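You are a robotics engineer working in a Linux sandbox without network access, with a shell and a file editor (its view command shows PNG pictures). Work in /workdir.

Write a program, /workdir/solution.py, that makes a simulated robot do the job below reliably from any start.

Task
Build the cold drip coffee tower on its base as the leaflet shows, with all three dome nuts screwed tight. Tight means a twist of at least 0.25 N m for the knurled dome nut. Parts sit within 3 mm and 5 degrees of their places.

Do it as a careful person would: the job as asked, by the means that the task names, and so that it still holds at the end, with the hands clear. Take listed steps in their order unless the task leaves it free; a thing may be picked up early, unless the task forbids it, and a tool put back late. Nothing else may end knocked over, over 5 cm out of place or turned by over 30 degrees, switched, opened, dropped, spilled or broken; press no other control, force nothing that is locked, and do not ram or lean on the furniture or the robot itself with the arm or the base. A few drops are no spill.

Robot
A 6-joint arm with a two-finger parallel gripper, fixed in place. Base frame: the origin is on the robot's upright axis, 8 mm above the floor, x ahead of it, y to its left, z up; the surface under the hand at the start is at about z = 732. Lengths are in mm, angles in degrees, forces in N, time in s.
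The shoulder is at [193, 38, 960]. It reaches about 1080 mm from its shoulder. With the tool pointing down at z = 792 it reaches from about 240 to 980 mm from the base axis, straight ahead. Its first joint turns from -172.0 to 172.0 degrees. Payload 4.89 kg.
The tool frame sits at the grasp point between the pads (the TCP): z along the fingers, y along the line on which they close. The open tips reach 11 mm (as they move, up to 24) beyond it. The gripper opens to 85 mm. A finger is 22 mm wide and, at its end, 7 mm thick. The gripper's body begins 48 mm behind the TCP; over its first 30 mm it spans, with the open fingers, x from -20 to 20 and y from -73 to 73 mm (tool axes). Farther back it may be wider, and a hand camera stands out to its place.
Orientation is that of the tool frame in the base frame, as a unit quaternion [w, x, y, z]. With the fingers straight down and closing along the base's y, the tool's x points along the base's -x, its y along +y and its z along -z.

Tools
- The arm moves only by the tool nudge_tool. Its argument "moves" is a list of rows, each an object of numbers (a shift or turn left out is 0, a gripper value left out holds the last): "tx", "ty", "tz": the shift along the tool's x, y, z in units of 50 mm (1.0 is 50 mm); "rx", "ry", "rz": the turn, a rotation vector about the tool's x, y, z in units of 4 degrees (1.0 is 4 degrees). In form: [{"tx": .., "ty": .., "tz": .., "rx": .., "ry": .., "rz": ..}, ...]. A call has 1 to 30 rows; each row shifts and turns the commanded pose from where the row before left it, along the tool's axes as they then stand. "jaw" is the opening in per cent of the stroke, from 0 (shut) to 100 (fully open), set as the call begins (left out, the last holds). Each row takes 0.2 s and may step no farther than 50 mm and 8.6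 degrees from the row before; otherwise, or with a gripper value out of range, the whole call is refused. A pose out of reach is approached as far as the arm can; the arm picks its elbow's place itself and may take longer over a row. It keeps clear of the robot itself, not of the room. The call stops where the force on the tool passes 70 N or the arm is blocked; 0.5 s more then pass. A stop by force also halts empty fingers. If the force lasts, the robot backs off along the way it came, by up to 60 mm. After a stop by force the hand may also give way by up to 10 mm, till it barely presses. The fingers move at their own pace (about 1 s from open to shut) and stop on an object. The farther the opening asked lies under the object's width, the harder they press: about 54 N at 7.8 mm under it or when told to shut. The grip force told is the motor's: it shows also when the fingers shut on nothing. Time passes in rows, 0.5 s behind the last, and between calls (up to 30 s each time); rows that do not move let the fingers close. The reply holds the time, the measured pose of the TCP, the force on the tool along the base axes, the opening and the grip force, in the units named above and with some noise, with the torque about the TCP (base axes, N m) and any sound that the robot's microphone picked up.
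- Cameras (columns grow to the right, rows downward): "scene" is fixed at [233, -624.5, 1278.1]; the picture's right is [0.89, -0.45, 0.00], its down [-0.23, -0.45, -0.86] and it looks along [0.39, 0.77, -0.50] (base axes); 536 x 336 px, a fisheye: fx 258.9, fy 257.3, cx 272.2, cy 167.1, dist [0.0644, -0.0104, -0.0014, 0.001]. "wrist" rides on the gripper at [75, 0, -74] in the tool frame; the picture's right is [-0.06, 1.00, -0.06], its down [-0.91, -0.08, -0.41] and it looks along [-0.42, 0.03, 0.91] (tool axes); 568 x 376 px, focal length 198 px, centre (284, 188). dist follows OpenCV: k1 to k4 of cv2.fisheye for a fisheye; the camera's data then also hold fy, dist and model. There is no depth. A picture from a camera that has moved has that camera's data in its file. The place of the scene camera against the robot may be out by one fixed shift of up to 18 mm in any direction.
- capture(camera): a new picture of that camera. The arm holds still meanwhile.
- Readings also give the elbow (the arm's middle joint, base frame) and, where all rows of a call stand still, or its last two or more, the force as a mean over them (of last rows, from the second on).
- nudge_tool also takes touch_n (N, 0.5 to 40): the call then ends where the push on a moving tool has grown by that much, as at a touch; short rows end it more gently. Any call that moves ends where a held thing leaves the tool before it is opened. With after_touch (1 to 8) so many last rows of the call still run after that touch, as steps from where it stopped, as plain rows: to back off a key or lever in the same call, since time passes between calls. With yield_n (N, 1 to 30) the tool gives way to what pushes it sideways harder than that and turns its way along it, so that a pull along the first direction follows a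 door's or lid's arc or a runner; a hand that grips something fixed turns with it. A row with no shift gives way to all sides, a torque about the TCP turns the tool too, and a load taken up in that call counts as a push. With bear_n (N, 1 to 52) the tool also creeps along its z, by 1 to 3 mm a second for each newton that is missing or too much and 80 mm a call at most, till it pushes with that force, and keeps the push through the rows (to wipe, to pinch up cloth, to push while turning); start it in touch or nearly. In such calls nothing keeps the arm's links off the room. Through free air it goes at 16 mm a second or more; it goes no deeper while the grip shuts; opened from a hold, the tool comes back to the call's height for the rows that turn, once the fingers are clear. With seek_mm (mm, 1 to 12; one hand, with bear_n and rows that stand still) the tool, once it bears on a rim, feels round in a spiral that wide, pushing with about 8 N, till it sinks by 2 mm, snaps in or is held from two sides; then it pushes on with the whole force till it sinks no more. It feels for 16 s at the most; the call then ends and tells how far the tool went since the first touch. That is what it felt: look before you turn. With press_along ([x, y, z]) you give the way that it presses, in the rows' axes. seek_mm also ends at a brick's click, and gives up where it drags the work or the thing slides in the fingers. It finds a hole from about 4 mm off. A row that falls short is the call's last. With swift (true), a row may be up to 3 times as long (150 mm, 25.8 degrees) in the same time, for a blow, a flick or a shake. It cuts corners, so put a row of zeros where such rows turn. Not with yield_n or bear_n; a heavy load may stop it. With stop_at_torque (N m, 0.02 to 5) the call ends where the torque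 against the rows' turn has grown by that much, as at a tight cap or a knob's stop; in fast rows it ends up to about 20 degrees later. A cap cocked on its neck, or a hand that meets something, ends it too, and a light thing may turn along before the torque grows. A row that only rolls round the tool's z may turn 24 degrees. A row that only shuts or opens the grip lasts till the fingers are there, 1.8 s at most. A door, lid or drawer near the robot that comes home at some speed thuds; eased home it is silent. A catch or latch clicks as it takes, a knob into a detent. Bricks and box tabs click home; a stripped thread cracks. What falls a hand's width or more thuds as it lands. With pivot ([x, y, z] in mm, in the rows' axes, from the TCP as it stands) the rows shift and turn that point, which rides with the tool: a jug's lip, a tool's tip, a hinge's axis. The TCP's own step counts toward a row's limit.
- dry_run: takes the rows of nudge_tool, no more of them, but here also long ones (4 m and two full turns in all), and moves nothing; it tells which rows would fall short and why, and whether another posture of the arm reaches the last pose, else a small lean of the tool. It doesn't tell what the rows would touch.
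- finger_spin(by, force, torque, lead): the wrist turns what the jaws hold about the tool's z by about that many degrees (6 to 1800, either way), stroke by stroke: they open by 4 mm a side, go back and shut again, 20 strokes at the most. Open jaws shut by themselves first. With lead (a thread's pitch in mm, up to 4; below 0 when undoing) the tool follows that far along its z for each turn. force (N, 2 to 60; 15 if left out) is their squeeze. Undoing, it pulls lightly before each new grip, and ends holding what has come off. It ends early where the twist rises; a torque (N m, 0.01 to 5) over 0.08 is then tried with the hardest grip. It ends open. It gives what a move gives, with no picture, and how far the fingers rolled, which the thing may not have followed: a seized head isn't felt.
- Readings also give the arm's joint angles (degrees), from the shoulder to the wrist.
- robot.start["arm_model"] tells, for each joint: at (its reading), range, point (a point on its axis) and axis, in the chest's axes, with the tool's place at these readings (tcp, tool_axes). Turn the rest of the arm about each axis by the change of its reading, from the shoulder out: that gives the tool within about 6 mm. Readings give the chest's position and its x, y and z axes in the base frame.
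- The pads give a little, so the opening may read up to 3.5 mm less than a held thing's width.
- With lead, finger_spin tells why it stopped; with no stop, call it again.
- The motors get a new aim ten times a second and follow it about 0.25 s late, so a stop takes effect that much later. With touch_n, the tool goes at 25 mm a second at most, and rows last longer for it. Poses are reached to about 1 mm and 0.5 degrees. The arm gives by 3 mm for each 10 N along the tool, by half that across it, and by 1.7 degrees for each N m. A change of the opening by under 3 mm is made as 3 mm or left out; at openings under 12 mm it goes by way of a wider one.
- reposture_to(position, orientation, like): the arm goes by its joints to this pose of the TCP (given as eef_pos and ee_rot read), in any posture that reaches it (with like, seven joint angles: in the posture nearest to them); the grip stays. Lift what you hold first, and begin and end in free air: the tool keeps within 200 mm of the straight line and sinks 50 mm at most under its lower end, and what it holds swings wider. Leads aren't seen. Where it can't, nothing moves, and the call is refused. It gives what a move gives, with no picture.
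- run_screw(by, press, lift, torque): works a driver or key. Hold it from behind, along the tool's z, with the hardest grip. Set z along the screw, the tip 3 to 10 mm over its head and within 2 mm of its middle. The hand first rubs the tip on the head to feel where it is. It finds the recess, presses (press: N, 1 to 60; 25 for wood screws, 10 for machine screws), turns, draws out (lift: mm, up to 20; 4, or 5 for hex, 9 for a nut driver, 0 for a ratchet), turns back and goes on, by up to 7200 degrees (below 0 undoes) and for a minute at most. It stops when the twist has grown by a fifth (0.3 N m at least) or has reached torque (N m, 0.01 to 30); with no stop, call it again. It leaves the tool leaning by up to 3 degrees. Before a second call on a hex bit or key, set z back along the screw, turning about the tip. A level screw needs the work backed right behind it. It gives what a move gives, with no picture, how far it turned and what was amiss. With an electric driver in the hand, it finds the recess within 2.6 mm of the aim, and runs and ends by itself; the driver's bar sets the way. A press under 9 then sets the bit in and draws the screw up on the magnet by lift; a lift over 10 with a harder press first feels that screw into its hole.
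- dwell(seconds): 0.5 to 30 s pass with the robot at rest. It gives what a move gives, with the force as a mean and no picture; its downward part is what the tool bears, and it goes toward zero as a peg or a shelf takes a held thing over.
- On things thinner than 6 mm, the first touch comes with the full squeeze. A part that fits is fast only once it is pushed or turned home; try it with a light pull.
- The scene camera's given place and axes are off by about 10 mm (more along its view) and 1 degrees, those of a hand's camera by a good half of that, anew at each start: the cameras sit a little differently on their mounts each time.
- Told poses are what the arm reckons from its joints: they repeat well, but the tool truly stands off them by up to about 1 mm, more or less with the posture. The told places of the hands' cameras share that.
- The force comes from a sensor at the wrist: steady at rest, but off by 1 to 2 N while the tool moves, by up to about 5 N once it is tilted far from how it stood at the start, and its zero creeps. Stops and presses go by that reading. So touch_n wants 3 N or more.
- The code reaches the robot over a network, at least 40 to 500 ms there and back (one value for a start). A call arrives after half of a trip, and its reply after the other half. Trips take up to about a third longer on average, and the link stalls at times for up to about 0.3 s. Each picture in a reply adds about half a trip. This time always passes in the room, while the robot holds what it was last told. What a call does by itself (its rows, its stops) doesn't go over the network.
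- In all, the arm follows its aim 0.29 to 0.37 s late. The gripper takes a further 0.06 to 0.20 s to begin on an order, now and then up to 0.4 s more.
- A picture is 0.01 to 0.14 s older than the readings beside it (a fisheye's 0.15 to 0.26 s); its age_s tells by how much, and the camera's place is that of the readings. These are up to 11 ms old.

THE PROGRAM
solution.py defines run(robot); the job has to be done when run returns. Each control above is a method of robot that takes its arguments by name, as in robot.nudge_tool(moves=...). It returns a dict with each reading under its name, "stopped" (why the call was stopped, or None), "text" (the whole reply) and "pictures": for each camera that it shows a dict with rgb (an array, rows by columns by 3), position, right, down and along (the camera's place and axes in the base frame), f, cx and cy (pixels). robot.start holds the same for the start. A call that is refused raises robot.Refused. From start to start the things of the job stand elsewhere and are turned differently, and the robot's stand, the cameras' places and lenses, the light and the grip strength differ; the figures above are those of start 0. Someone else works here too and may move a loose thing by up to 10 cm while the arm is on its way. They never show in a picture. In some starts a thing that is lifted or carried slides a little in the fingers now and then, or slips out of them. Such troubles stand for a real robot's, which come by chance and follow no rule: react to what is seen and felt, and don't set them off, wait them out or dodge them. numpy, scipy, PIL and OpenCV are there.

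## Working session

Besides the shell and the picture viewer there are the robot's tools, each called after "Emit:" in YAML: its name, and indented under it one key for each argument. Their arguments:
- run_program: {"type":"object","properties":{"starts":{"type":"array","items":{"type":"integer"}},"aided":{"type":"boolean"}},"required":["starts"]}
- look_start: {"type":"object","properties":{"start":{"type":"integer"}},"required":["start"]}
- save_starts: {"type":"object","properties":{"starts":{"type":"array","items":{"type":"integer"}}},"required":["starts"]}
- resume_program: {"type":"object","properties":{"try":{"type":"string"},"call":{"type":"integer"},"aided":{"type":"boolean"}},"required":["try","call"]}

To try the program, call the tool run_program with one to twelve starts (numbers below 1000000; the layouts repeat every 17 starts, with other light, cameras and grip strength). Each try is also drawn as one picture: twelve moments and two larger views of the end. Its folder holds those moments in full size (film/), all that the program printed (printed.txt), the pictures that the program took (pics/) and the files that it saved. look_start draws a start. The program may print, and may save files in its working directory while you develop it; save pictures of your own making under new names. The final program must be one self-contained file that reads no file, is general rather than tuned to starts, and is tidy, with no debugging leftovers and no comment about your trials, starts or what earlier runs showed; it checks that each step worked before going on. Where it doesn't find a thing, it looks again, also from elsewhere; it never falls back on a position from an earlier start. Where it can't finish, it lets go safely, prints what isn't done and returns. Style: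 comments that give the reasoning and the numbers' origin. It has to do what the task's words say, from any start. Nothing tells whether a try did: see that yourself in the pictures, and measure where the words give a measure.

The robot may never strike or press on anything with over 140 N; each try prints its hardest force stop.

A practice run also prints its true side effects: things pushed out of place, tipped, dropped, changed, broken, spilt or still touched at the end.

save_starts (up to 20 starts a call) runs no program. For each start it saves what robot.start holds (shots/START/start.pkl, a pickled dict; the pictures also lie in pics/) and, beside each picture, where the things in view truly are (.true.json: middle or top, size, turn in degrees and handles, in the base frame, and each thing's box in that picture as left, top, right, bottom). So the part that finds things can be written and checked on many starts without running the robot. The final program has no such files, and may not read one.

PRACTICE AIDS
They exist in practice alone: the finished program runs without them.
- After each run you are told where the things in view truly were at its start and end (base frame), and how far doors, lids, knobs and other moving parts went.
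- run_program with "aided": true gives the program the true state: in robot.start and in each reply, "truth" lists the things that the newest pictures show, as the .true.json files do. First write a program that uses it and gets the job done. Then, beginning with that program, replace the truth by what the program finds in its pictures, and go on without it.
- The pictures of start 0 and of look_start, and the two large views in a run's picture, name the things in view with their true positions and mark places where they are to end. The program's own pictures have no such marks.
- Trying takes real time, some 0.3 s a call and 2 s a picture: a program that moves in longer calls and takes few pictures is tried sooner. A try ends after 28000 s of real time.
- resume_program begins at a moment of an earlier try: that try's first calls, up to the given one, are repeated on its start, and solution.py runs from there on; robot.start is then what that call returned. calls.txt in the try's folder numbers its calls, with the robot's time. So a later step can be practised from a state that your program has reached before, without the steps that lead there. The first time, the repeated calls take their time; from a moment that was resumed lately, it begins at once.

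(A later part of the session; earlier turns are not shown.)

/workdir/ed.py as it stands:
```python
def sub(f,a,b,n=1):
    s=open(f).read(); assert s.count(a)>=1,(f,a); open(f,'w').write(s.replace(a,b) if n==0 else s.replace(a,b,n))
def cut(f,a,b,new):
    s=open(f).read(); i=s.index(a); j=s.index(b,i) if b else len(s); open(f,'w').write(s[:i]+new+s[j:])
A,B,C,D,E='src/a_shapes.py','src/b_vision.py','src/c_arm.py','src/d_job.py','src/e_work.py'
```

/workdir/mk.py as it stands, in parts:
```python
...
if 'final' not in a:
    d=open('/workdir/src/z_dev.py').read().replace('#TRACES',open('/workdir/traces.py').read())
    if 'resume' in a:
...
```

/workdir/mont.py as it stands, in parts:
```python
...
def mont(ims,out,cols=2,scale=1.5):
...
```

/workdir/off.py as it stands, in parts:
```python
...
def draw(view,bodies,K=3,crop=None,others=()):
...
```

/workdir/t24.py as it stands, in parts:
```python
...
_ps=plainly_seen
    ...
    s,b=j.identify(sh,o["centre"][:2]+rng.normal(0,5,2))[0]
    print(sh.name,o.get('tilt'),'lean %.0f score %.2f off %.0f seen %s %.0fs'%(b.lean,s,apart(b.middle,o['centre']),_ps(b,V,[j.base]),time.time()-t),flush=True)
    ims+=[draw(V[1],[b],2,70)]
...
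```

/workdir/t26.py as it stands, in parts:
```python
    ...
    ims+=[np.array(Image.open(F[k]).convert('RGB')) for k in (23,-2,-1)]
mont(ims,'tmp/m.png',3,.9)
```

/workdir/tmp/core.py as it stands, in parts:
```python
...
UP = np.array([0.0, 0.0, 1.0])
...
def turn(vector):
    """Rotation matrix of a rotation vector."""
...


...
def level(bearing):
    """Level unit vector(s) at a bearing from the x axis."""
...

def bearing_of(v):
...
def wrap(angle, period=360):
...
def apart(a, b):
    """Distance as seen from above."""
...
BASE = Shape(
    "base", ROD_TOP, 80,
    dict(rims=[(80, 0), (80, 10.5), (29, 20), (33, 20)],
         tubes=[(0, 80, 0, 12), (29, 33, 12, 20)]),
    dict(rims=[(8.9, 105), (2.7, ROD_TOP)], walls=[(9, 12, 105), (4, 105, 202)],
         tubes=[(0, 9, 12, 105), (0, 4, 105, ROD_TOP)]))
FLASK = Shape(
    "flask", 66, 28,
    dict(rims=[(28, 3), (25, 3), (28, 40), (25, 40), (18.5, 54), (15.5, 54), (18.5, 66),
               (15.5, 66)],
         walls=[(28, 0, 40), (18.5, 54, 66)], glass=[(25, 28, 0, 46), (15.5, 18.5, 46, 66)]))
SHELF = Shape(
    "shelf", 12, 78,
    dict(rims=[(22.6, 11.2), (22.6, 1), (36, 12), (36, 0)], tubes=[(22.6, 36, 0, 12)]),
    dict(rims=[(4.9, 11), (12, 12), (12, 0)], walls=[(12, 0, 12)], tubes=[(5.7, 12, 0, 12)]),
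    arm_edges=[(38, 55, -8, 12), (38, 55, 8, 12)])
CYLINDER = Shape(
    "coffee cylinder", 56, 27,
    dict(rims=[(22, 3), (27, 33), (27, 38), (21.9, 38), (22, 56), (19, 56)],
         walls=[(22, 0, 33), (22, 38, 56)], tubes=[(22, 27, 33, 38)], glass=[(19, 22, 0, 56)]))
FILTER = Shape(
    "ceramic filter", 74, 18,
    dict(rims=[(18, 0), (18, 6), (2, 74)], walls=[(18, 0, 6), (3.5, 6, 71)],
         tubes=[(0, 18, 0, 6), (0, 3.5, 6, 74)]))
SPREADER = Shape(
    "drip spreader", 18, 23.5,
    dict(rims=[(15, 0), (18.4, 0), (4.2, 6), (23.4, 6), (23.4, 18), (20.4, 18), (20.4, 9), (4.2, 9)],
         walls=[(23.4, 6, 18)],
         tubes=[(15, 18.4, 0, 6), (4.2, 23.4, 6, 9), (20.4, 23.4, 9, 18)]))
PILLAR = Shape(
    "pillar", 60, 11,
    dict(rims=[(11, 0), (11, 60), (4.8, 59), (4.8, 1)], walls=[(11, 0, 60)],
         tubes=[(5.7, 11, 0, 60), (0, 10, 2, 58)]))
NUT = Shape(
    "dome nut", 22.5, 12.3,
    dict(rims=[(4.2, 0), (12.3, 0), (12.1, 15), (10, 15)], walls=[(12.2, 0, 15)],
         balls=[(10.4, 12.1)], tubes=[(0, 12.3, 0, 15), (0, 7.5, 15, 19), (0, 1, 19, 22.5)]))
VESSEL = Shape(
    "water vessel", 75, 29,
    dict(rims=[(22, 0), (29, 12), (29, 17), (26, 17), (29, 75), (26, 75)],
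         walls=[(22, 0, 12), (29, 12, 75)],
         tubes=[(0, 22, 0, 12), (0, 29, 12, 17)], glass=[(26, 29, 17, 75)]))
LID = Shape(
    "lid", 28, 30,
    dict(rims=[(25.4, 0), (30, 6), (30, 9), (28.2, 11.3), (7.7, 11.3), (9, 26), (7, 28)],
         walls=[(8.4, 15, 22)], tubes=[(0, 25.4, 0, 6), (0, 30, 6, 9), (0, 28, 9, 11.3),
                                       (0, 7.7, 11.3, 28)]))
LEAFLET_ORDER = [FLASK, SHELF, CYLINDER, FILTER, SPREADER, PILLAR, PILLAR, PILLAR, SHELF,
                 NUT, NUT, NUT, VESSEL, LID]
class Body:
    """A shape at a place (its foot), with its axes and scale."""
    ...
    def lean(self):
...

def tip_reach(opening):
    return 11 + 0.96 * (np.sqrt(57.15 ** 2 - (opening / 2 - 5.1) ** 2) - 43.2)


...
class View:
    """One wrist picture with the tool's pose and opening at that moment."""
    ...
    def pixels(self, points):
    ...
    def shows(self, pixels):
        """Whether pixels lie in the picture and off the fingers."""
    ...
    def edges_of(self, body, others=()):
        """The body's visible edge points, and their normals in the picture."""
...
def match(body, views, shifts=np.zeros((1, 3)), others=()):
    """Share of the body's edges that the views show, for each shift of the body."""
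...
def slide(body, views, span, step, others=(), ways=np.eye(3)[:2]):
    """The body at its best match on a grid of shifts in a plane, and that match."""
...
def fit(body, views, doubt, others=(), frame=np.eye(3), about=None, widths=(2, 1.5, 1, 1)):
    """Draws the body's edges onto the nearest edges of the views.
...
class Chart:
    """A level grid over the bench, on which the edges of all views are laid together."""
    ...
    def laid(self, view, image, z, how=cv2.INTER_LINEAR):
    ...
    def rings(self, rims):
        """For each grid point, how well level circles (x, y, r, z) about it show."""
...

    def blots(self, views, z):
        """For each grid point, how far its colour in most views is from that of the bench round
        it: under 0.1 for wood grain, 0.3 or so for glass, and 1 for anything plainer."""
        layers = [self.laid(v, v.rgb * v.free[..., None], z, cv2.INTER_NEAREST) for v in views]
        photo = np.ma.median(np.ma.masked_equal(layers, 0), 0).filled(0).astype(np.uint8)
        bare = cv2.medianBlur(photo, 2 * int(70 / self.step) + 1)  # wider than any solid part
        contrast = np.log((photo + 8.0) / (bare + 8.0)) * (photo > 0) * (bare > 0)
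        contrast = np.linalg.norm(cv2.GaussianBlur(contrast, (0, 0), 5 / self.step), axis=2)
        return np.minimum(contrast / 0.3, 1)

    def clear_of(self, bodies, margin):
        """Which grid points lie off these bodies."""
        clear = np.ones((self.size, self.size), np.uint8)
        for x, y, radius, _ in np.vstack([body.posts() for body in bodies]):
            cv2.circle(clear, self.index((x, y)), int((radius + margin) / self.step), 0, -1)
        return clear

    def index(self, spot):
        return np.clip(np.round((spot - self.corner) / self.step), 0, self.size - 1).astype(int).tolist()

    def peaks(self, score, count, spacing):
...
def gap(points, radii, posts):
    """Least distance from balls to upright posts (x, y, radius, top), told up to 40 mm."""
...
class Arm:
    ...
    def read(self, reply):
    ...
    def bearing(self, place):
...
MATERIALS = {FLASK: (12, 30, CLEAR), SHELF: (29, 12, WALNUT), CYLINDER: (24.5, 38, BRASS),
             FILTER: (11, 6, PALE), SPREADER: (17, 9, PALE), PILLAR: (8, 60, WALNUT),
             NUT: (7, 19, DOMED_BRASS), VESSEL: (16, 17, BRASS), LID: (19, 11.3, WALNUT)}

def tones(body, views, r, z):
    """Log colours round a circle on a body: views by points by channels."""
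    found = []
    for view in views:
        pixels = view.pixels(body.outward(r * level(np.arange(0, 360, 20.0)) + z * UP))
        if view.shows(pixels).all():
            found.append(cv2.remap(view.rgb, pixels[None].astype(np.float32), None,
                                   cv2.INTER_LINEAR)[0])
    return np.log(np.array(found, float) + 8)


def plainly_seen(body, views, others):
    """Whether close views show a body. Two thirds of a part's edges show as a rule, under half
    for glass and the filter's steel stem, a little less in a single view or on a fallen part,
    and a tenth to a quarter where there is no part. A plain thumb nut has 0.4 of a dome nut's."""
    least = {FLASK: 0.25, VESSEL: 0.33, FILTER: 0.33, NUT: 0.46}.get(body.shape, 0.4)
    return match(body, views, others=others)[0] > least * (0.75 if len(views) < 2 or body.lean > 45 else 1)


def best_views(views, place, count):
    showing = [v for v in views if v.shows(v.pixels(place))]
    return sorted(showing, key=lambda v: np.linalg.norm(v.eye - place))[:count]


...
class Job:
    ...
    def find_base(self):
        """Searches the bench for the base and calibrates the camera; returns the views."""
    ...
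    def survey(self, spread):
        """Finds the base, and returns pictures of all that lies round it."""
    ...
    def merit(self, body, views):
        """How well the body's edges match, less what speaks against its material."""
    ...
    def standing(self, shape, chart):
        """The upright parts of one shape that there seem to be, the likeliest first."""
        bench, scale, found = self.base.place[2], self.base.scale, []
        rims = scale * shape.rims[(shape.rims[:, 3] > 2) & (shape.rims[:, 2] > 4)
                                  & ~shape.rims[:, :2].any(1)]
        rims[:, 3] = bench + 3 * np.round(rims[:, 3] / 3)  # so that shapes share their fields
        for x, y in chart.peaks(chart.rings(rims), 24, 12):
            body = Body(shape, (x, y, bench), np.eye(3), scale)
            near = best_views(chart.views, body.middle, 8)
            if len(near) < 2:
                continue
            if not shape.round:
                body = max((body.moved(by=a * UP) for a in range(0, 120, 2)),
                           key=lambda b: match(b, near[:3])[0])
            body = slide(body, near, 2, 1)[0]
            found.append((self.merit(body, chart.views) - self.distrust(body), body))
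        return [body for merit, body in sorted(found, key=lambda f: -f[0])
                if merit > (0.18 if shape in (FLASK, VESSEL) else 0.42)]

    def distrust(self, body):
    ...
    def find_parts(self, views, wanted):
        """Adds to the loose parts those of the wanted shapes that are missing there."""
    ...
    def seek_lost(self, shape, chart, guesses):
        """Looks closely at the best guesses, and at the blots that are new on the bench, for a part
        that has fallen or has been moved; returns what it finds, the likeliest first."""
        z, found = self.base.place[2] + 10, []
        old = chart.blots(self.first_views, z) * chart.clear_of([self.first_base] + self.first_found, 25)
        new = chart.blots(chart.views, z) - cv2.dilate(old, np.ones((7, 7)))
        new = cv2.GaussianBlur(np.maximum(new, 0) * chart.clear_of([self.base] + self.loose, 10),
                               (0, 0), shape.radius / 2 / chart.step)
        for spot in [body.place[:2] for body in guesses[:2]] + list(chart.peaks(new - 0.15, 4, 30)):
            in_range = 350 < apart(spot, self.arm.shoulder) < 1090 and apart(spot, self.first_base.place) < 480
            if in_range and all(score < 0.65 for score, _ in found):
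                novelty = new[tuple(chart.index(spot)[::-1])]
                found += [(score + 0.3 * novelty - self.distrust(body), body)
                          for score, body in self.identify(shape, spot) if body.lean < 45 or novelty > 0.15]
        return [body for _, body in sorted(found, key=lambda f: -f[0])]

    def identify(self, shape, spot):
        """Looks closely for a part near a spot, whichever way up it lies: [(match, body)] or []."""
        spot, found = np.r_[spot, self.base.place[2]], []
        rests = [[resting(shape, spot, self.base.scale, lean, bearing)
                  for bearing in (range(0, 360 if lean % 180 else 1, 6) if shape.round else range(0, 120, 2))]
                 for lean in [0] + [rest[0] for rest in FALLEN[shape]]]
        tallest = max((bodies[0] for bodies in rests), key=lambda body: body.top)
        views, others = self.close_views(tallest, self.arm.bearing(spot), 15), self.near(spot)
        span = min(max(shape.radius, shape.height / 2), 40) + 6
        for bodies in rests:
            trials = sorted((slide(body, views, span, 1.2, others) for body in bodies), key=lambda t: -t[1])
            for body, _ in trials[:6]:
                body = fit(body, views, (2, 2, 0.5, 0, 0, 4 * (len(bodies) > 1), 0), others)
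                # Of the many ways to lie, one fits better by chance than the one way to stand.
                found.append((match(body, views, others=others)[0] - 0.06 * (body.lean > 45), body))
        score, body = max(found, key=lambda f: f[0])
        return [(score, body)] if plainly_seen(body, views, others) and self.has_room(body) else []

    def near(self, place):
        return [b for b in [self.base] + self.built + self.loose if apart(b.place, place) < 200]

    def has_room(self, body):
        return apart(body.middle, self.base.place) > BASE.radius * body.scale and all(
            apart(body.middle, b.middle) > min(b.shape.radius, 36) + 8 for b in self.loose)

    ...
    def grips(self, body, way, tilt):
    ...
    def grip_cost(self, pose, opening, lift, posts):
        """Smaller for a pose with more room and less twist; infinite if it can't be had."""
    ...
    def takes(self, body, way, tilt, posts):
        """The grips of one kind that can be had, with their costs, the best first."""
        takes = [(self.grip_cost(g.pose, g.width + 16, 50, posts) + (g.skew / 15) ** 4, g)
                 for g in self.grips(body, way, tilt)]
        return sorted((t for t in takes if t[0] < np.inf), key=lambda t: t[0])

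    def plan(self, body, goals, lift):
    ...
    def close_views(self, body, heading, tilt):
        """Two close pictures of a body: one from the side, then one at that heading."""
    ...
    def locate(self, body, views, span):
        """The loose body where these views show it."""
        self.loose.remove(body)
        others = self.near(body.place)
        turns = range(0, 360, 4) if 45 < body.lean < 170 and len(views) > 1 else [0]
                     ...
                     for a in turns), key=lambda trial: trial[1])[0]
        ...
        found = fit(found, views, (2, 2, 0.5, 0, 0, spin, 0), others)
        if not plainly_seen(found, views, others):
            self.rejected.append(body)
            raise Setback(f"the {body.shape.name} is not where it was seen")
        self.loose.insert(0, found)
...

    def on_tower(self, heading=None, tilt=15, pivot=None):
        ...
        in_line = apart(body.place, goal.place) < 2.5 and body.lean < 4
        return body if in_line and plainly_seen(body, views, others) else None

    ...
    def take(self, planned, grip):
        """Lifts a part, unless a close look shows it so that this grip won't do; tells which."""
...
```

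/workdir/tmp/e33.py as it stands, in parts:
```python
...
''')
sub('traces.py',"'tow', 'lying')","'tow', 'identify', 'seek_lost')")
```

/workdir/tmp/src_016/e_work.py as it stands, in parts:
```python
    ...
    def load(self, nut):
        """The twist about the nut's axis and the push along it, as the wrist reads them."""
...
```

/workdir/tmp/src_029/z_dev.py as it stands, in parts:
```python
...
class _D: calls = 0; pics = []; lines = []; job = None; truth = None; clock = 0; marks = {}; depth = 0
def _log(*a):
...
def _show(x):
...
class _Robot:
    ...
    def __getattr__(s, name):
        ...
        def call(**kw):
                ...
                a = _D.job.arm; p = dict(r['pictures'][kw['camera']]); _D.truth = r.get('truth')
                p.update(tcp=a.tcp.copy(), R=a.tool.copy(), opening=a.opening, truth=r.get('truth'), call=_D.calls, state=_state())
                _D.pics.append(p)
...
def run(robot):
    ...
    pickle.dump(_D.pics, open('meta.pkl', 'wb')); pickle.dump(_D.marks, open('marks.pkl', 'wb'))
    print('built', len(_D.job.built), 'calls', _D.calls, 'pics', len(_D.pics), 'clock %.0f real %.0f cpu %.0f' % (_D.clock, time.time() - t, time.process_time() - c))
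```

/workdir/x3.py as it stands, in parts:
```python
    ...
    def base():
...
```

```bash
cd /workdir && cat > raw.py <<'EOF'
# Replays the pictures of a try that left no log.
from off import *
import json,resource
def cam(p): return Rotation.from_matrix(np.array([p[k] for k in ('right','down','along')],float).T).as_matrix()
class Raw:
    def __init__(s,name,start):
        s.start=pickle.load(open(f'shots/{start}/start.pkl','rb'));s.j=Job(s);a=s.j.arm;p=s.start['pictures']['wrist']
        s.R=a.tool.T@cam(p);s.t=(np.array(p['position'])-a.tcp)@a.tool
        s.F=sorted(glob.glob(f'runs/{name}/pics/*_wrist.png'),key=lambda f:(len(f),f))[1:];s.i=0
        s.T=[o for c in ('scene','wrist') for o in json.load(open(f'shots/{start}/pics/000_{c}.true.json'))['things']]
        def nxt(*a): s.i+=1;return s.view(s.i-1)
        s.j.view_from=nxt;s.opening=85.1
    def view(s,i):
        p=json.load(open(s.F[i][:-3]+'json'));p['rgb']=np.array(Image.open(s.F[i]).convert('RGB'));tool=cam(p)@s.R.T
        return View(p,s.j.arm.mount,np.array(p['position'])-tool@s.t,tool,s.opening)
def mem(): return resource.getrusage(0).ru_maxrss//1024
def looks(j,body,views):
    views=best_views(views,body.middle,8);r,z,bounds=MATERIALS[body.shape];seen=tones(body,views,r,z);tone=np.median(seen,(0,1));red,green,blue=tone-j.grey_tone
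    return 'm%.2f'%match(body,views,others=[j.base])[0],np.array([(tone-j.bench_tone).mean(),red-green,green-blue,np.median(seen.mean(2).std(1))])
EOF
cat > t27.py <<'EOF'
from raw import *
s=int(sys.argv[1]);r=Raw(f'029_start{s}',s);j=r.j;V=j.find_base();print(j.base.place,j.base.scale,mem());j.find_parts(V,LEAFLET_ORDER);print(mem())
for b in j.loose: print(b.shape.name,b.place,'%.2f'%j.merit(b,V),*looks(j,b,V))
c={37:(697,-463),44:(667,-35)}[s];b=slide(Body(FLASK,(*c,j.base.place[2]),np.eye(3),j.base.scale),V,2,1)[0];print('true',j.merit(b,V),*looks(j,b,V),j.bench_tone-j.grey_tone)
ch=Chart(V,j.base.place,560,2.0)
for b in j.standing(FLASK,ch): print('  ',b.place,'%.2f'%j.merit(b,V),*looks(j,b,V))
del ch
r.i=len(r.F)-17;r.opening=72;V=j.survey(1);print(mem());j.loose=[b for b in j.loose if b.shape is not FLASK]
def identify(sh,spot): print('look',spot);return []
j.identify=identify;t=time.time();j.find_parts(V,LEAFLET_ORDER);print(mem(),time.time()-t)
EOF
python3 t27.py 37 > tmp/o37.txt 2>&1 & python3 t27.py 44; wait; cat tmp/o37.txt
```

```text
[845.7   16.71 740.39] 0.9546586116507813 310
391
shelf [936.7  179.71 740.39] 0.65 m0.65 [-0.51  0.27  0.15  0.08]
shelf [785.7  301.71 740.39] 0.63 m0.63 [-0.44  0.29  0.15  0.07]
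pillar [545.7   -6.29 740.39] 0.84 m0.84 [-0.49  0.3   0.29  0.06]
pillar [771.7  169.71 740.39] 0.77 m0.77 [-0.48  0.29  0.31  0.07]
pillar [524.7   36.71 740.39] 0.75 m0.75 [-0.53  0.28  0.28  0.08]
lid [532.7  -71.29 740.39] 0.74 m0.74 [-0.42  0.16  0.23  0.08]
ceramic filter [ 796.7  -155.29  740.39] 0.77 m0.77 [ 0.27 -0.    0.07  0.13]
drip spreader [668.7  148.71 740.39] 0.65 m0.65 [ 0.34 -0.05  0.01  0.06]
coffee cylinder [ 647.7  -200.29  740.39] 0.53 m0.53 [-0.15  0.23  0.53  0.09]
dome nut [ 692.7  -111.29  740.39] 0.80 m0.80 [-0.82  0.21  1.38  0.2 ]
dome nut [ 564.7  -161.29  740.39] 0.75 m0.75 [-0.7   0.19  1.19  0.26]
dome nut [724.7  157.71 740.39] 0.71 m0.71 [-0.88  0.25  1.44  0.19]
water vessel [629.7   72.71 740.39] 0.40 m0.40 [-0.47  0.13  0.64  0.06]
flask [951.7  364.71 740.39] 0.28 m0.29 [-0.18 -0.04  0.01  0.09]
true 0.1852029174490735 m0.19 [-0.02 -0.01  0.11  0.04] [0.82 0.73 0.49]
   [ 646.7  -200.29  740.39] 0.33 m0.33 [-0.15  0.03  0.17  0.08]
   [951.7  364.71 740.39] 0.28 m0.29 [-0.18 -0.04  0.01  0.09]
   [933.7  372.71 740.39] 0.21 m0.26 [-0.15 -0.05  0.03  0.15]
437
look [932.91 371.52]
look [954.91 363.52]
look [945.91 352.52]
727 10.046287059783936
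[ 796.84 -351.22  737.34] 0.982000688442269 308
393
shelf [1023.84 -170.22  737.34] 0.69 m0.69 [-0.56  0.29  0.35  0.06]
shelf [886.84 -56.22 737.34] 0.68 m0.68 [-0.53  0.28  0.37  0.06]
pillar [ 582.84 -327.22  737.34] 0.92 m0.92 [-0.52  0.24  0.22  0.05]
pillar [ 637.84 -264.22  737.34] 0.91 m0.91 [-0.58  0.22  0.22  0.07]
pillar [ 669.84 -345.22  737.34] 0.87 m0.87 [-0.5   0.19  0.22  0.05]
lid [ 467.84 -306.22  737.34] 0.83 m0.83 [-0.53  0.15  0.17  0.08]
ceramic filter [ 872.84 -213.22  737.34] 0.71 m0.71 [0.14 0.   0.04 0.12]
drip spreader [ 724.84 -124.22  737.34] 0.63 m0.63 [-0.13  0.01  0.01  0.08]
coffee cylinder [ 597.84 -480.22  737.34] 0.53 m0.53 [-0.29  0.14  0.57  0.11]
dome nut [ 523.84 -269.22  737.34] 0.70 m0.73 [-0.63  0.21  0.66  0.15]
dome nut [ 939.84 -305.22  737.34] 0.68 m0.70 [-0.63  0.19  0.59  0.16]
dome nut [ 600.84 -158.22  737.34] 0.61 m0.69 [-0.58  0.18  0.54  0.14]
water vessel [ 544.84 -429.22  737.34] 0.53 m0.53 [-0.35  0.16  0.58  0.05]
flask [1106.84  -32.22  737.34] 0.27 m0.37 [-0.36 -0.02  0.02  0.12]
true 0.25589460151571536 m0.26 [-0.1   0.01  0.08  0.05] [0.97 0.86 0.73]
   [ 599.84 -479.22  737.34] 0.35 m0.35 [-0.29  0.05  0.19  0.08]
   [1106.84  -32.22  737.34] 0.27 m0.37 [-0.36 -0.02  0.02  0.12]
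   [ 696.84 -463.22  737.34] 0.26 m0.26 [-0.11  0.02  0.08  0.04]
438
look [ 696.76 -463.3 ]
look [1108.76  -33.3 ]
look [1108.76  -33.3 ]
729 10.15908932685852
```

```bash
cd /workdir && python3 - <<'EOF'
from ed import *
cut(B,'''    def blots(self''','''    def clear_of''','''    def contrast(self, views, z):
        """For each grid point, its log colour in most views against that of the bench round it."""
        layers = np.sort([self.laid(v, v.rgb * v.free[..., None], z, cv2.INTER_NEAREST) for v in views], 0)
        middle = (len(views) - 1 + (layers == 0).sum(0)) // 2  # of those that show the point
        photo = np.take_along_axis(layers, middle[None], 0)[0]
        bare = cv2.medianBlur(photo, 2 * int(70 / self.step) + 1)  # wider than any solid part
        contrast = np.log((photo + np.float32(8)) / (bare + np.float32(8))) * (photo > 0) * (bare > 0)
        return self.blurred(contrast, 4)

    def blots(self, views, z):
        """That contrast as one number: under 0.1 for wood grain, about 0.5 for glass, else 1."""
        return np.minimum(np.linalg.norm(self.contrast(views, z), axis=2) / 0.3, 1)

    def blurred(self, values, width):
        return cv2.GaussianBlur(values, (0, 0), width / self.step)

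''')
sub(D,'''        new = cv2.GaussianBlur(np.maximum(new, 0) * chart.clear_of([self.base] + self.loose, 10),
                               (0, 0), shape.radius / 2 / chart.step)
''','''        new = chart.blurred(np.maximum(new, 0) * chart.clear_of([self.base] + self.loose, 10), shape.radius / 2)
''')
EOF
cat > firsts.py <<'EOF'
# first surveys of all logged tries, one for each start
from raw import *
import re
def names():
    N={}
    for d in sorted(glob.glob('runs/0[1-9]*_start*')):
        s=int(d.split('start')[1])
        if os.path.exists(d+'/meta.pkl') and re.search(r'p20 t\d+\] survey',open(d+'/log.txt').read()) or d.endswith(('029_start37','029_start44')): N[s]=d[5:]
    return N
def first(s,name):
    if os.path.exists(f'runs/{name}/meta.pkl'):
        r=Run(name);j=r.job(21);V=[r.view(i) for i in range(21)];j.first_base=j.base
        j.bench_tone=np.median(tones(j.base,V,100,0),(0,1));j.grey_tone=np.median(tones(j.base,V,48,12),(0,1))
    else: r=Raw(name,s);j=r.j;V=j.find_base()
    j.loose=[];j.first_views=[];j.rejected=[];j.strangers=np.zeros((0,4))
    k=j.base.scale;T=[Body(NAMES[o['name']],np.r_[o['centre'][:2],j.base.place[2]]-(16.5*k*level(o['yaw']+90.) if 'shelf' in o['name'] else 0),turn((o['yaw']+90)*UP),k) for o in json.load(open(f'shots/{s%17}/pics/000_scene.true.json'))['things'] if o['name'] in NAMES and o['name']!='tower base']
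    return j,V,T
EOF
cat > t28.py <<'EOF'
from firsts import *
ims=[]
for s,n in names().items():
    j,V,T=first(s,n);f=[b for b in T if b.shape is FLASK][0];ch=Chart(V,f.place,150,2.0);c=ch.contrast(V,j.base.place[2]+20);b=c[...,2]-c[...,0]
    print(s,c[70:81,70:81].mean((0,1)),end=';  ');ims.append(np.repeat((128+b*500).clip(0,255).astype(np.uint8)[...,None],3,2))
print(mem());mont(ims,'tmp/m.png',8,1)
EOF
python3 t28.py
```

```text
0 [-0.22 -0.1  -0.01];  13 [-0.26 -0.19 -0.11];  15 [-0.11 -0.09 -0.1 ];  16 [-0.1  -0.06 -0.02];  19 [-0.14 -0.06  0.  ];  21 [-0.24 -0.12  0.01];  30 [-0.22 -0.1   0.04];  33 [-0.2  -0.12  0.05];  22 [-0.14 -0.06  0.08];  28 [-0.31 -0.23  0.02];  20 [-0.17 -0.11  0.05];  23 [-0.18 -0.09  0.19];  24 [-0.3  -0.19 -0.12];  26 [-0.2  -0.11  0.01];  27 [-0.15 -0.09  0.09];  29 [-0.25 -0.13  0.01];  31 [-0.19 -0.11 -0.06];  32 [-0.18 -0.08 -0.02];  34 [-0.15 -0.04  0.08];  36 [-0.17 -0.05  0.12];  37 [-0.21 -0.1  -0.04];  38 [-0.2  -0.16  0.05];  39 [-0.27 -0.19 -0.04];  40 [-0.27 -0.14 -0.03];  41 [-0.14 -0.04  0.07];  42 [-0.16 -0.04  0.01];  43 [-0.12 -0.04  0.05];  44 [-0.19 -0.08  0.04];  449
```

View /workdir/tmp/m.png

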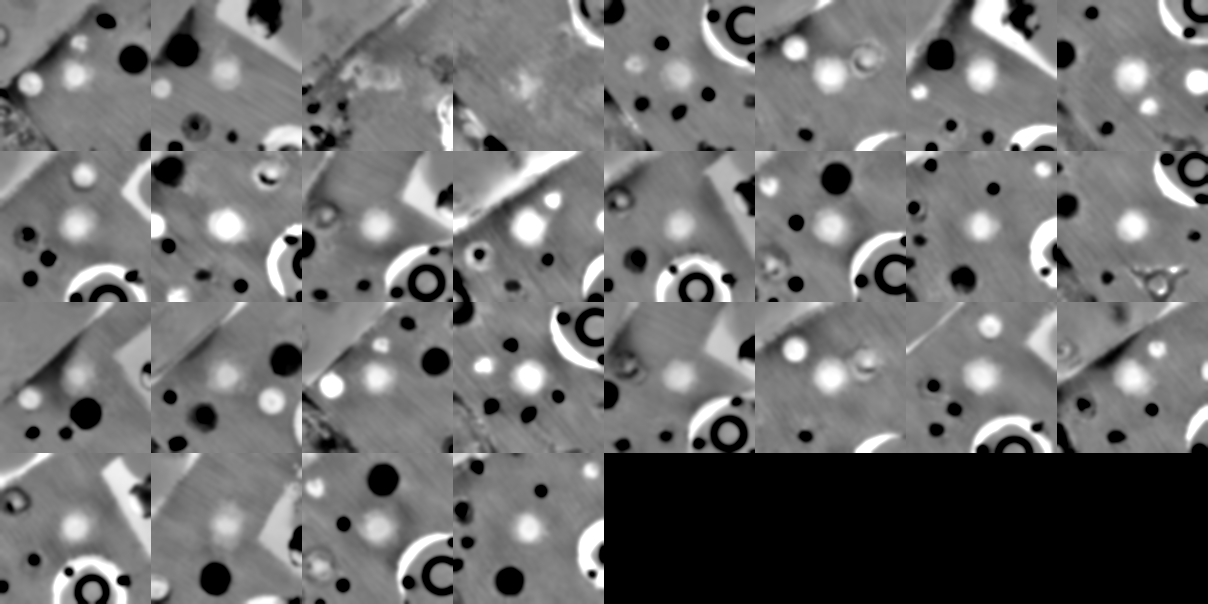

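```bash
cd /workdir && python3 - <<'EOF'
from ed import *
sub(B,'''    def blurred(self''','''    def haze(self, z):
        """About 0.5 where the wood looks greyer (by 0.13 or more, behind glass), but not much
        darker or lighter, over a patch some 55 mm wide."""
        red, green, blue = self.contrast(self.views, z).transpose(2, 0, 1)
        grey, solid = np.clip((blue - red) / 0.12, 0, 1), np.float32(abs(green) > 0.35)
        return self.blurred(grey, 12) - self.blurred(grey, 30) - 2 * self.blurred(solid, 20)

    def blurred(self''')
sub(B,'''            cv2.circle(clear, self.index((x, y)), int''','''            cv2.circle(clear, self.index((x, y))[::-1], int''')
sub(B,'''        return np.clip(np.round((spot - self.corner) / self.step), 0, self.size - 1).astype(int).tolist()
''','''        column, row = np.clip((spot[:2] - self.corner) / self.step, 0, self.size - 1)
        return round(row), round(column)
''')
sub(D,'''        for x, y in chart.peaks(chart.rings(rims), 24, 12):
''','''        rings = chart.rings(rims)
        # The flask is all glass: its edges alone match no better than clutter does by chance.
        haze = 0.6 * chart.haze(bench + 20) if shape is FLASK else 0 * rings
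        for x, y in chart.peaks(rings + haze, 24, 12):
''')
sub(D,'''            body = slide(body, near, 2, 1)[0]
            found.append((self.merit(body, chart.views) - self.distrust(body), body))''','''            body = slide(body, near, 3, 1)[0]
            merit = self.merit(body, chart.views) + haze[chart.index(body.place)]
            found.append((merit - self.distrust(body), body))''')
sub(D,"new[tuple(chart.index(spot)[::-1])]","new[chart.index(spot)]")
EOF
sed -i "s/runs\/0\[1-9\]\*_start\*/runs\/0[2-9]*_start*/" firsts.py
cat > t29.py <<'EOF'
# margins of the first survey: true merit / best false merit with room
from firsts import *
N=list(names().items())[int(sys.argv[1])::2]
if len(sys.argv)>2: N=[x for x in N if x[1]>=sys.argv[2]]
for s,n in N:
    j,V,T=first(s,n);ch=Chart(V,j.base.place,560,2.0);hz=.6*ch.haze(j.base.place[2]+20);line='%3d '%s
    for sh in (SHELF, PILLAR, LID, FILTER, SPREADER, CYLINDER, NUT, VESSEL, FLASK):
        C=[(j.merit(b,V)+(hz[ch.index(b.place)] if sh is FLASK else 0),b) for b in j.standing(sh,ch)];tr=[t for t in T if t.shape is sh]
        tm=min(max([m for m,b in C if apart(b.place,t.place)<5],default=0) for t in tr);j.loose+=tr
        fm=max([m for m,b in C if j.has_room(b)],default=0)
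        line+='%s %2d/%2d%s '%(sh.name.split()[-1][:3],100*tm,100*fm,'*' if tm<max(fm,.18 if sh in(FLASK,VESSEL) else .42)+.08 else ' ')
    print(line,flush=True)
EOF
export OMP_NUM_THREADS=1; python3 t29.py 0 > tmp/o0.txt 2>&1 & sleep 2; python3 t29.py 1; wait; cat tmp/o0.txt
```

```text
 22 she 73/ 0  pil 83/ 0  lid 81/ 0  fil 87/ 0  spr 72/46  cyl 69/ 0  nut 80/57  ves 60/19  fla 65/24  
 30 she 69/ 0  pil 85/ 0  lid 86/44  fil 85/ 0  spr 75/ 0  cyl 64/ 0  nut 81/59  ves 56/ 0  fla 68/32  
 21 she 67/ 0  pil 85/ 0  lid 68/ 0  fil 75/ 0  spr 66/ 0  cyl 46/ 0* nut 61/61* ves 40/ 0  fla 49/33  
 24 she 68/ 0  pil 84/ 0  lid 80/ 0  fil 82/ 0  spr 71/ 0  cyl 58/ 0  nut 76/49  ves 48/ 0  fla 64/31  
 27 she 65/ 0  pil 75/ 0  lid 81/ 0  fil 80/ 0  spr 72/ 0  cyl 62/ 0  nut 75/50  ves 45/ 0  fla 58/29  
 31 she 74/ 0  pil 87/ 0  lid 87/44  fil 84/ 0  spr 72/ 0  cyl 67/ 0  nut 81/58  ves 50/ 0  fla 66/27  
 33 she 66/ 0  pil 85/ 0  lid 73/ 0  fil 77/ 0  spr 69/ 0  cyl 46/ 0* nut 68/47  ves 44/ 0  fla 52/33  
 36 she 71/ 0  pil 86/ 0  lid 81/ 0  fil 80/ 0  spr 67/ 0  cyl 61/ 0  nut 82/64  ves 53/ 0  fla 64/37  
 38 she 67/ 0  pil 86/ 0  lid 74/ 0  fil 82/ 0  spr 71/ 0  cyl 52/ 0  nut 73/62  ves 49/ 0  fla 53/30  
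 40 she 71/ 0  pil 76/ 0  lid 84/ 0  fil 80/ 0  spr 71/ 0  cyl 55/ 0  nut 74/57  ves 43/ 0  fla 61/31  
 42 she 70/ 0  pil 85/ 0  lid 82/47  fil 83/ 0  spr 71/ 0  cyl 61/ 0  nut 74/50  ves 51/ 0  fla 52/26  
 44 she 62/ 0  pil 74/ 0  lid 74/ 0  fil 76/ 0  spr 65/ 0  cyl 53/ 0  nut 70/49  ves 40/ 0  fla 49/32  
 19 she 71/ 0  pil 86/ 0  lid 81/43  fil 82/ 0  spr 66/ 0  cyl 65/ 0  nut 79/54  ves 56/ 0  fla 66/27  
 28 she 70/ 0  pil 85/ 0  lid 76/43  fil 75/ 0  spr 71/ 0  cyl 51/ 0  nut 79/74* ves 52/ 0  fla 57/35  
 20 she 68/ 0  pil 83/ 0  lid 84/ 0  fil 76/ 0  spr 68/ 0  cyl 57/ 0  nut 69/55  ves 50/ 0  fla 59/38  
 23 she 68/ 0  pil 79/ 0  lid 84/ 0  fil 81/ 0  spr 75/ 0  cyl 60/ 0  nut 73/57  ves 47/ 0  fla 66/36  
 26 she 70/ 0  pil 84/ 0  lid 76/ 0  fil 81/ 0  spr 73/ 0  cyl 65/ 0  nut 81/69  ves 52/ 0  fla 64/34  
 29 she 74/ 0  pil 87/ 0  lid 84/ 0  fil 84/ 0  spr 64/ 0  cyl 66/ 0  nut 77/52  ves 52/ 0  fla 66/32  
 32 she 71/ 0  pil 81/ 0  lid 84/47  fil 79/ 0  spr 76/ 0  cyl 55/ 0  nut 75/52  ves 53/ 0  fla 64/32  
 34 she 70/ 0  pil 84/ 0  lid 81/42  fil 82/ 0  spr 77/ 0  cyl 66/ 0  nut 76/49  ves 61/ 0  fla 62/28  
 37 she 67/ 0  pil 86/ 0  lid 83/44  fil 70/ 0  spr 62/ 0  cyl 52/ 0  nut 61/54* ves 53/ 0  fla 57/34  
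 39 she 72/ 0  pil 86/ 0  lid 82/ 0  fil 79/ 0  spr 68/46  cyl 69/ 0  nut 78/50  ves 65/ 0  fla 65/34  
 41 she 64/ 0  pil 83/ 0  lid 76/ 0  fil 84/ 0  spr 77/ 0  cyl 60/ 0  nut 75/46  ves 45/ 0  fla 60/38  
 43 she 69/ 0  pil 79/ 0  lid 75/42  fil 84/ 0  spr 77/ 0  cyl 68/ 0  nut 78/44  ves 51/ 0  fla 68/36  
```

```bash
cd /workdir && cat > t30.py <<'EOF'
import re,glob,collections,sys,numpy as np
S=collections.defaultdict(list)
for f in glob.glob('runs/%s*/log.txt'%sys.argv[1]):
    L=open(f).read().split('\n')
    for i,l in enumerate(L):
        m=re.search(r'seen\? ([^@]*)@.* lean(\S+) .*m(\d\.\d+)',l)
        if m and float(m[2])<45:
            k='tower' if 'on_tower' in L[i+1] else 'one' if 'touch_n' in L[i-1] else 'two'
            S[m[1],k].append(int(float(m[3])*100))
for k,v in sorted(S.items()): v.sort();print(k,len(v),v[:9],'median',v[len(v)//2])
EOF
python3 t30.py '02[89]'; cat > t31.py <<'EOF'
from firsts import *
r=Raw('029_start37',37);j=r.j;V=j.find_base();ch=Chart(V,j.base.place,560,2.0);b=[b for b in j.standing(NUT,ch) if apart(b.place,j.base.place)>330][0];print(b.place)
ims=[]
for i in range(21,30):
    v=r.view(i)
    if np.linalg.norm(v.eye-b.place)<260 and v.shows(v.pixels(b.place)):
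        f,m=slide(b,[v],9,.75);f=fit(f,[v],(2,2,.5,0,0,0,0));print(i,np.linalg.norm(v.eye-b.place).round(),m,*looks(j,f,[v]));ims.append(draw(v,[f],4,30))
for n,P in (('029_start39',(166,167)),):
    R=Run(n);jj=R.job(168);f=jj.loose[0]
    for p in P: v=R.view(p);print(*looks(jj,f,[v]));ims.append(draw(v,[f],4,30))
mont(ims,'tmp/m.png',6,1)
EOF
python3 t31.py
```

```text
('ceramic filter', 'one') 18 [73, 78, 79, 80, 81, 81, 82, 82, 82] median 82
('ceramic filter', 'two') 18 [73, 78, 80, 80, 81, 81, 82, 82, 83] median 85
('coffee cylinder', 'one') 18 [56, 57, 57, 59, 61, 64, 65, 66, 67] median 67
('coffee cylinder', 'tower') 18 [60, 63, 64, 65, 67, 67, 71, 73, 75] median 76
('coffee cylinder', 'two') 19 [5, 56, 57, 59, 59, 61, 62, 66, 67] median 67
('dome nut', 'one') 59 [0, 0, 0, 0, 0, 50, 52, 53, 54] median 65
('dome nut', 'tower') 116 [16, 17, 19, 53, 53, 54, 55, 55, 55] median 64
('dome nut', 'two') 68 [6, 36, 43, 57, 61, 61, 63, 65, 65] median 78
('drip spreader', 'one') 19 [53, 71, 72, 73, 73, 75, 76, 76, 78] median 78
('drip spreader', 'tower') 19 [25, 59, 60, 62, 65, 65, 66, 66, 68] median 68
('drip spreader', 'two') 19 [57, 67, 68, 69, 70, 70, 71, 71, 72] median 75
('flask', 'one') 18 [35, 37, 42, 42, 42, 43, 44, 45, 47] median 48
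('flask', 'tower') 18 [52, 53, 53, 54, 55, 56, 57, 59, 59] median 59
('flask', 'two') 21 [23, 24, 31, 37, 38, 38, 39, 40, 40] median 46
('lid', 'one') 16 [60, 61, 62, 64, 65, 65, 65, 66, 67] median 67
('lid', 'tower') 16 [33, 62, 68, 68, 69, 69, 74, 74, 77] median 77
('lid', 'two') 17 [76, 78, 80, 80, 81, 81, 82, 82, 82] median 82
('pillar', 'one') 54 [74, 78, 79, 80, 81, 81, 81, 82, 83] median 86
('pillar', 'tower') 54 [48, 55, 55, 55, 55, 56, 57, 57, 59] median 68
('pillar', 'two') 54 [84, 84, 85, 87, 89, 89, 90, 90, 90] median 92
('shelf', 'one') 38 [60, 61, 64, 67, 68, 69, 70, 70, 70] median 73
('shelf', 'tower') 38 [14, 15, 52, 53, 53, 53, 53, 54, 54] median 61
('shelf', 'two') 44 [7, 9, 15, 63, 66, 66, 66, 68, 69] median 73
('water vessel', 'one') 16 [50, 51, 51, 52, 52, 54, 55, 55, 56] median 56
('water vessel', 'tower') 15 [47, 48, 50, 50, 51, 52, 53, 55, 55] median 55
('water vessel', 'two') 18 [7, 50, 50, 51, 52, 52, 52, 56, 57] median 59
[992.84  -4.22 737.34]
21 178.0 0.4065248370170593 m0.40 [-0.6   0.22  0.61  0.48]
22 155.0 0.41595956683158875 m0.41 [0.13 0.08 0.48 0.51]
m0.76 [-0.89  0.28  0.77  0.17]
m0.79 [-0.87  0.21  0.53  0.2 ]
```

View /workdir/tmp/m.png

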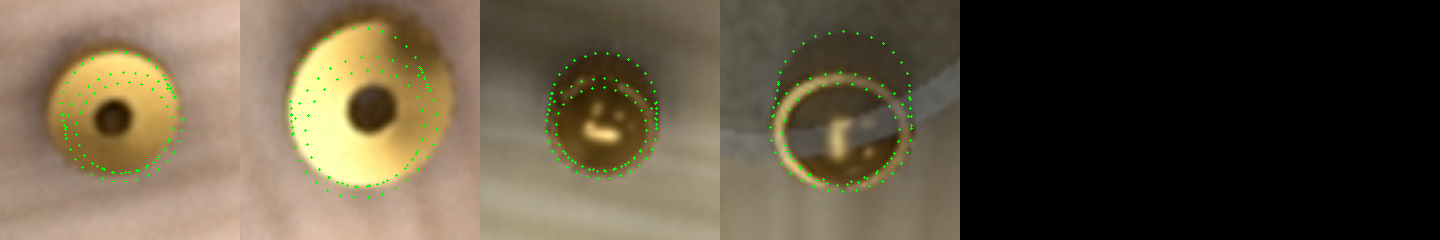

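```bash
cd /workdir && grep -h -A1 "seen? flask.* m0.[23][0-4]" runs/02[89]*/log.txt | cut -c1-140 | grep seen; cat > tmp/e36.py <<'EOF'
import sys; sys.path.insert(0,'/workdir')
from ed import *
cut(D,'''def plainly_seen''','''def best_views''','''def plainly_seen(body, score, on_tower=False):
    """Whether that match, in two close views, proves a part. A fallen one shows a quarter less."""
    return score > LEAST_MATCH[body.shape][1 + on_tower] * (0.75 if body.lean > 45 else 1)


''')
sub(D,'''

def tones(body''','''# The share of a part's edges that has to show: from afar, from close by, and on the tower.
# Each lies about midway between what the part gives and what its look-alike or its empty place
# gives: a dome nut has 0.6 to 0.9, for instance, a plain thumb nut 0.4 and a bare rod 0.2.
LEAST_MATCH = {FLASK: (0.3, 0.26, 0.35), SHELF: (0.42, 0.42, 0.35), CYLINDER: (0.33, 0.38, 0.42),
               FILTER: (0.42, 0.42, 0.3), SPREADER: (0.42, 0.42, 0.43), PILLAR: (0.42, 0.5, 0.35),
               NUT: (0.42, 0.5, 0.38), VESSEL: (0.2, 0.33, 0.33), LID: (0.42, 0.5, 0.48)}


def tones(body''')
sub(D,'''        return [body for merit, body in sorted(found, key=lambda f: -f[0])
                if merit > (0.18 if shape in (FLASK, VESSEL) else 0.42)]''','''        return [body for merit, body in sorted(found, key=lambda f: -f[0]) if merit > LEAST_MATCH[shape][0]]''')
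cut(D,'''        views, others = self.close_views(tallest''','''    def near(self''','''        # The camera looks at the spot from either side of the way to the tower, not across it.
        side = wrap(bearing_of(self.base.place - spot) - self.arm.bearing(spot))
        side = np.copysign(40 + min(abs(side), 110) * (apart(spot, self.base.place) < 200), side)
        views, others = self.close_views(tallest, self.arm.bearing(spot) + side, 15), self.near(spot)
        span = min(max(shape.radius, shape.height / 2), 40) + 6
        for bodies in rests:
            trials = sorted((slide(body, views, span, 1.2, others) for body in bodies), key=lambda t: -t[1])
            for body, _ in trials[:6]:
                body = fit(body, views, (2, 2, 0.5, 0, 0, 4 * (len(bodies) > 1), 0), others)
                # Of the many ways to lie, one fits a single view by chance, so both have to tell.
                groups = [views] if body.lean < 45 else [[view] for view in views]
                found.append((np.mean([match(body, group, others=others)[0] for group in groups]), body))
        score, body = max(found, key=lambda f: f[0] - 0.06 * (f[1].lean > 45))
        return [(score, body)] if plainly_seen(body, score) and self.has_room(body) else []

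''')
sub(D,'''        return apart(body.middle, self.base.place) > BASE.radius * body.scale and all(''','''        return apart(body.middle, self.base.place) > BASE.radius * body.scale + 6 and all(''')
sub(D,'''        takes = [(self.grip_cost(g.pose, g.width + 16, 50, posts) + (g.skew / 15) ** 4, g)
                 for g in self.grips(body, way, tilt)]
        return sorted((t for t in takes if t[0] < np.inf), key=lambda t: t[0])
''','''        takes = []
        for grip in self.grips(body, way, tilt):
            cost = self.grip_cost(grip.pose, grip.width + 16, 50, posts) + (grip.skew / 15) ** 4
            if cost < np.inf:
                sight = np.linspace(grip.tcp + grip.tool @ CAMERA, body.middle, 12)
                takes.append((cost + 2 * (gap(sight, 0, posts) < 6), grip))
        return sorted(takes, key=lambda take: take[0])
''')
sub(B,'''def tip_reach(opening):''','''CAMERA = np.array([75.0, 0.0, -74.0])


def tip_reach(opening):''')
sub(E,'''        if not plainly_seen(found, views, others):
            self.rejected.append(body)
''','''        if len(views) == 1 and views[0].edges_of(body, others)[2] < 0.5 * views[0].edges_of(body)[2]:
            found = body  # behind a neighbour, it is left to the fingers to tell
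        elif not plainly_seen(found, match(found, views, others=others)[0] * (1.4 if len(views) == 1 else 1)):
            self.rejected.append(body)
''')
sub(E,'''        """The loose body where these views show it."""''','''        """The loose body where these views show it. A single view is one from between the
        fingers, in whose shade less of it shows."""''')
sub(E,'''        return body if in_line and plainly_seen(body, views, others) else None''',
'''        return body if in_line and plainly_seen(body, match(body, views, others=others)[0], True) else None''')
cut('traces.py','def plainly_seen',None,'''def plainly_seen(body, score, on_tower=False):
    _log('seen?', _show(body), 'm%.2f' % score); return _ps(body, score, on_tower)
''')
sub('src/z_dev.py',"'clock %.0f real %.0f cpu %.0f' % (_D.clock, time.time() - t, time.process_time() - c))","'clock %.0f cpu %.0f MB %d' % (_D.clock, time.process_time() - c, __import__('resource').getrusage(0).ru_maxrss // 1024))")
sub('src/z_dev.py',"p.update(tcp=a.tcp.copy(),","p.update(rgb=None, tcp=a.tcp.copy(),")
sub('t24.py',"_ps(b,V,[j.base])","_ps(b,s)")
EOF
python3 tmp/e36.py; python3 t24.py | awk '{printf "%s; ", $0}'; echo; python3 t27.py 44 | tail -8; python3 chk.py tmp/core.py
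```

```text
[c48 p22 t122] seen? flask@[ 795.29 -221.42  741.9 ] lean0.0 err[ 0.3 -1.4  0.9] tilt0 m0.31
[c47 p22 t126] seen? flask@[1060.32  409.85  733.46] lean0.0 err[222.3 576.8   0.5] tilt0 m0.24
[c47 p22 t126] !! locate Setback: the flask is not where it was seen
[c93 p43 t234] seen? flask@[1059.7   410.92  733.74] lean0.0 err[221.7 577.9   0.7] tilt0 m0.23
flask 92 lean 90 score 0.24 off 0 seen True 3s; ceramic filter 102 lean 102 score 0.49 off 1 seen True 3s; pillar 90 lean 90 score 0.85 off 0 seen True 2s; flask 91 lean 90 score 0.24 off 1 seen True 3s; coffee cylinder 180 lean 180 score 0.48 off 1 seen True 4s; ceramic filter 102 lean 102 score 0.63 off 1 seen True 2s; pillar 90 lean 90 score 0.75 off 0 seen True 2s; pillar 90 lean 90 score 0.77 off 1 seen True 2s; pillar 90 lean 90 score 0.73 off 1 seen True 2s; water vessel 90 lean 90 score 0.49 off 0 seen True 4s; dome nut 90 lean 90 score 0.70 off 0 seen True 1s; drip spreader 0 lean 0 score 0.84 off 0 seen True 2s; drip spreader 0 lean 0 score 0.86 off 1 seen True 2s; drip spreader 0 lean 0 score 0.82 off 0 seen True 2s; 
   [1024.7    76.71  740.39] 0.05 m0.08 [0.18 0.01 0.07 0.13]
   [ 587.7  -239.29  740.39] 0.09 m0.10 [ 0.12 -0.07  0.01  0.03]
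   [ 511.7  -192.29  740.39] 0.08 m0.12 [ 0.08 -0.07  0.05  0.04]
452
look [666.91 -35.48]
look [1026.91   76.52]
look [667.91 -33.48]
515 6.101009845733643
undefined self in top
unused globals {'run'}
unused members set()
```

```bash
cd /workdir && timeout 550 python3 t6.py
```

```text
0 D872 y-39 ask 2/17 elf 0/12 der 0/12 ter 0/12 der 0/19 lar 14/16 lar 6/15 lar 30/20 elf2 45/37 nut 11/16 nut 4/14 nut 0/13 sel 2/13 lid 6/13  5
1 D777 y55 ask 2/18 elf 0/13 der 0/12 ter 0/12 der 0/19 lar 0/14 lar 0/14 lar 0/14 elf2 0/23 nut 0/14 nut 0/13 nut 0/13 sel 0/12 lid 0/12  5
2 D844 y-36 ask 2/16 elf 0/13 der 0/12 ter 0/12 der 8/21 lar 11/16 lar 2/14 lar 0/14 elf 2/16 nut 8/15 nut 0/13 nut 0/13 sel 0/12 lid 2/13  4
3 D808 y-52 ask 2/17 elf 0/13 der 0/12 ter 0/12 der 0/19 lar 0/14 lar 0/14 lar 0/14 elf2 11/24 nut 0/14 nut 0/13 nut 8/22 sel 0/12 lid 0/12  6
4 D903 y-50 ask 2/16 elf 6/17 der 6/13 ter 8/14 der 6/20 lar 18/18 lar 18/17 lar 0/14 elf2 0/21 nut 18/17 nut 14/16 nut 0/13 sel 11/14 lid 11/15  6
5 D772 y-46 ask 2/16 elf 0/14 der 0/12 ter 0/12 der 0/19 lar 0/14 lar 0/14 lar 0/14 elf2 45/34 nut 0/15 nut 0/13 nut 0/13 sel 0/12 lid 0/12  5
6 D849 y43 ask 2/16 elf 0/13 der 0/12 ter 0/12 der 0/20 lar 11/16 lar 4/15 lar 0/14 elf2 11/27 nut 8/14 nut 2/13 nut 0/13 sel 14/15 lid 2/13  5
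7 D757 y-15 ask 4/22 elf 0/13 der 0/13 ter 0/12 der 0/20 lar 0/14 lar 0/14 lar 0/14 elf 11/21 nut 0/13 nut 0/13 nut 4/14 sel 0/12 lid 0/12  6
8 D772 y-3 ask 2/15 elf 0/14 der 0/12 ter 0/12 der 0/19 lar 0/14 lar 0/14 lar 0/14 elf 4/19 nut 0/13 nut 0/13 nut 0/13 sel 0/12 lid 0/12  4
9 D744 y51 ask 0/15 elf 0/15 der 0/12 ter 0/12 der 0/19 lar 0/14 lar 0/14 lar 0/14 elf2 30/28 nut 0/13 nut 0/13 nut 0/13 sel 0/12 lid 0/12  5
10 D785 y20 ask 2/19 elf 0/13 der 0/13 ter 0/12 der 0/19 lar 0/14 lar 0/14 lar 0/14 elf 0/13 nut 0/13 nut 0/13 nut 0/13 sel 0/12 lid 0/12  5
11 D918 y-3 ask 2/17 elf 14/26 der 14/16 ter 11/15 der 8/22 lar 30/20 lar 8/16 lar 6/15 elf2 18/26 nut 26/18 nut 6/14 sel 14/15 lid 18/16  8
12 D866 y-32 ask 4/22 elf 0/12 der 2/13 ter 0/12 der 11/22 lar 11/17 lar 2/14 lar 0/14 elf2 8/32 nut 11/15 nut 0/14 nut 0/14 sel 0/13 lid 4/13  6
13 D711 y-8 ask 2/16 elf 0/13 der 0/12 ter 0/12 der 0/19 lar 0/14 lar 0/14 lar 0/15 elf 0/13 nut 0/13 nut 0/13 nut 0/13 sel 0/12 lid 0/12  4
14 D803 y-16 ask 2/18 elf 0/13 der 0/12 ter 0/12 der 0/19 lar 2/15 lar 0/14 lar 0/14 elf2 40/33 nut 0/13 nut 0/13 nut 0/13 sel 0/12 lid 0/12  5
15 D898 y11 ask 0/14 elf 0/18 der 8/14 ter 8/14 der 6/20 lar 26/18 lar 6/15 lar 2/15 elf2 18/25 nut 22/18 nut 4/14 **dome nut** sel 11/14 lid 14/15  7
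16 D923 y8 ask 4/18 elf 14/25 der 14/16 ter 11/15 der 8/22 lar 30/19 lar 11/16 lar 6/15 elf2 30/29 nut 26/18 nut 8/14 nut 4/14 sel 14/15 lid 18/16  9
```

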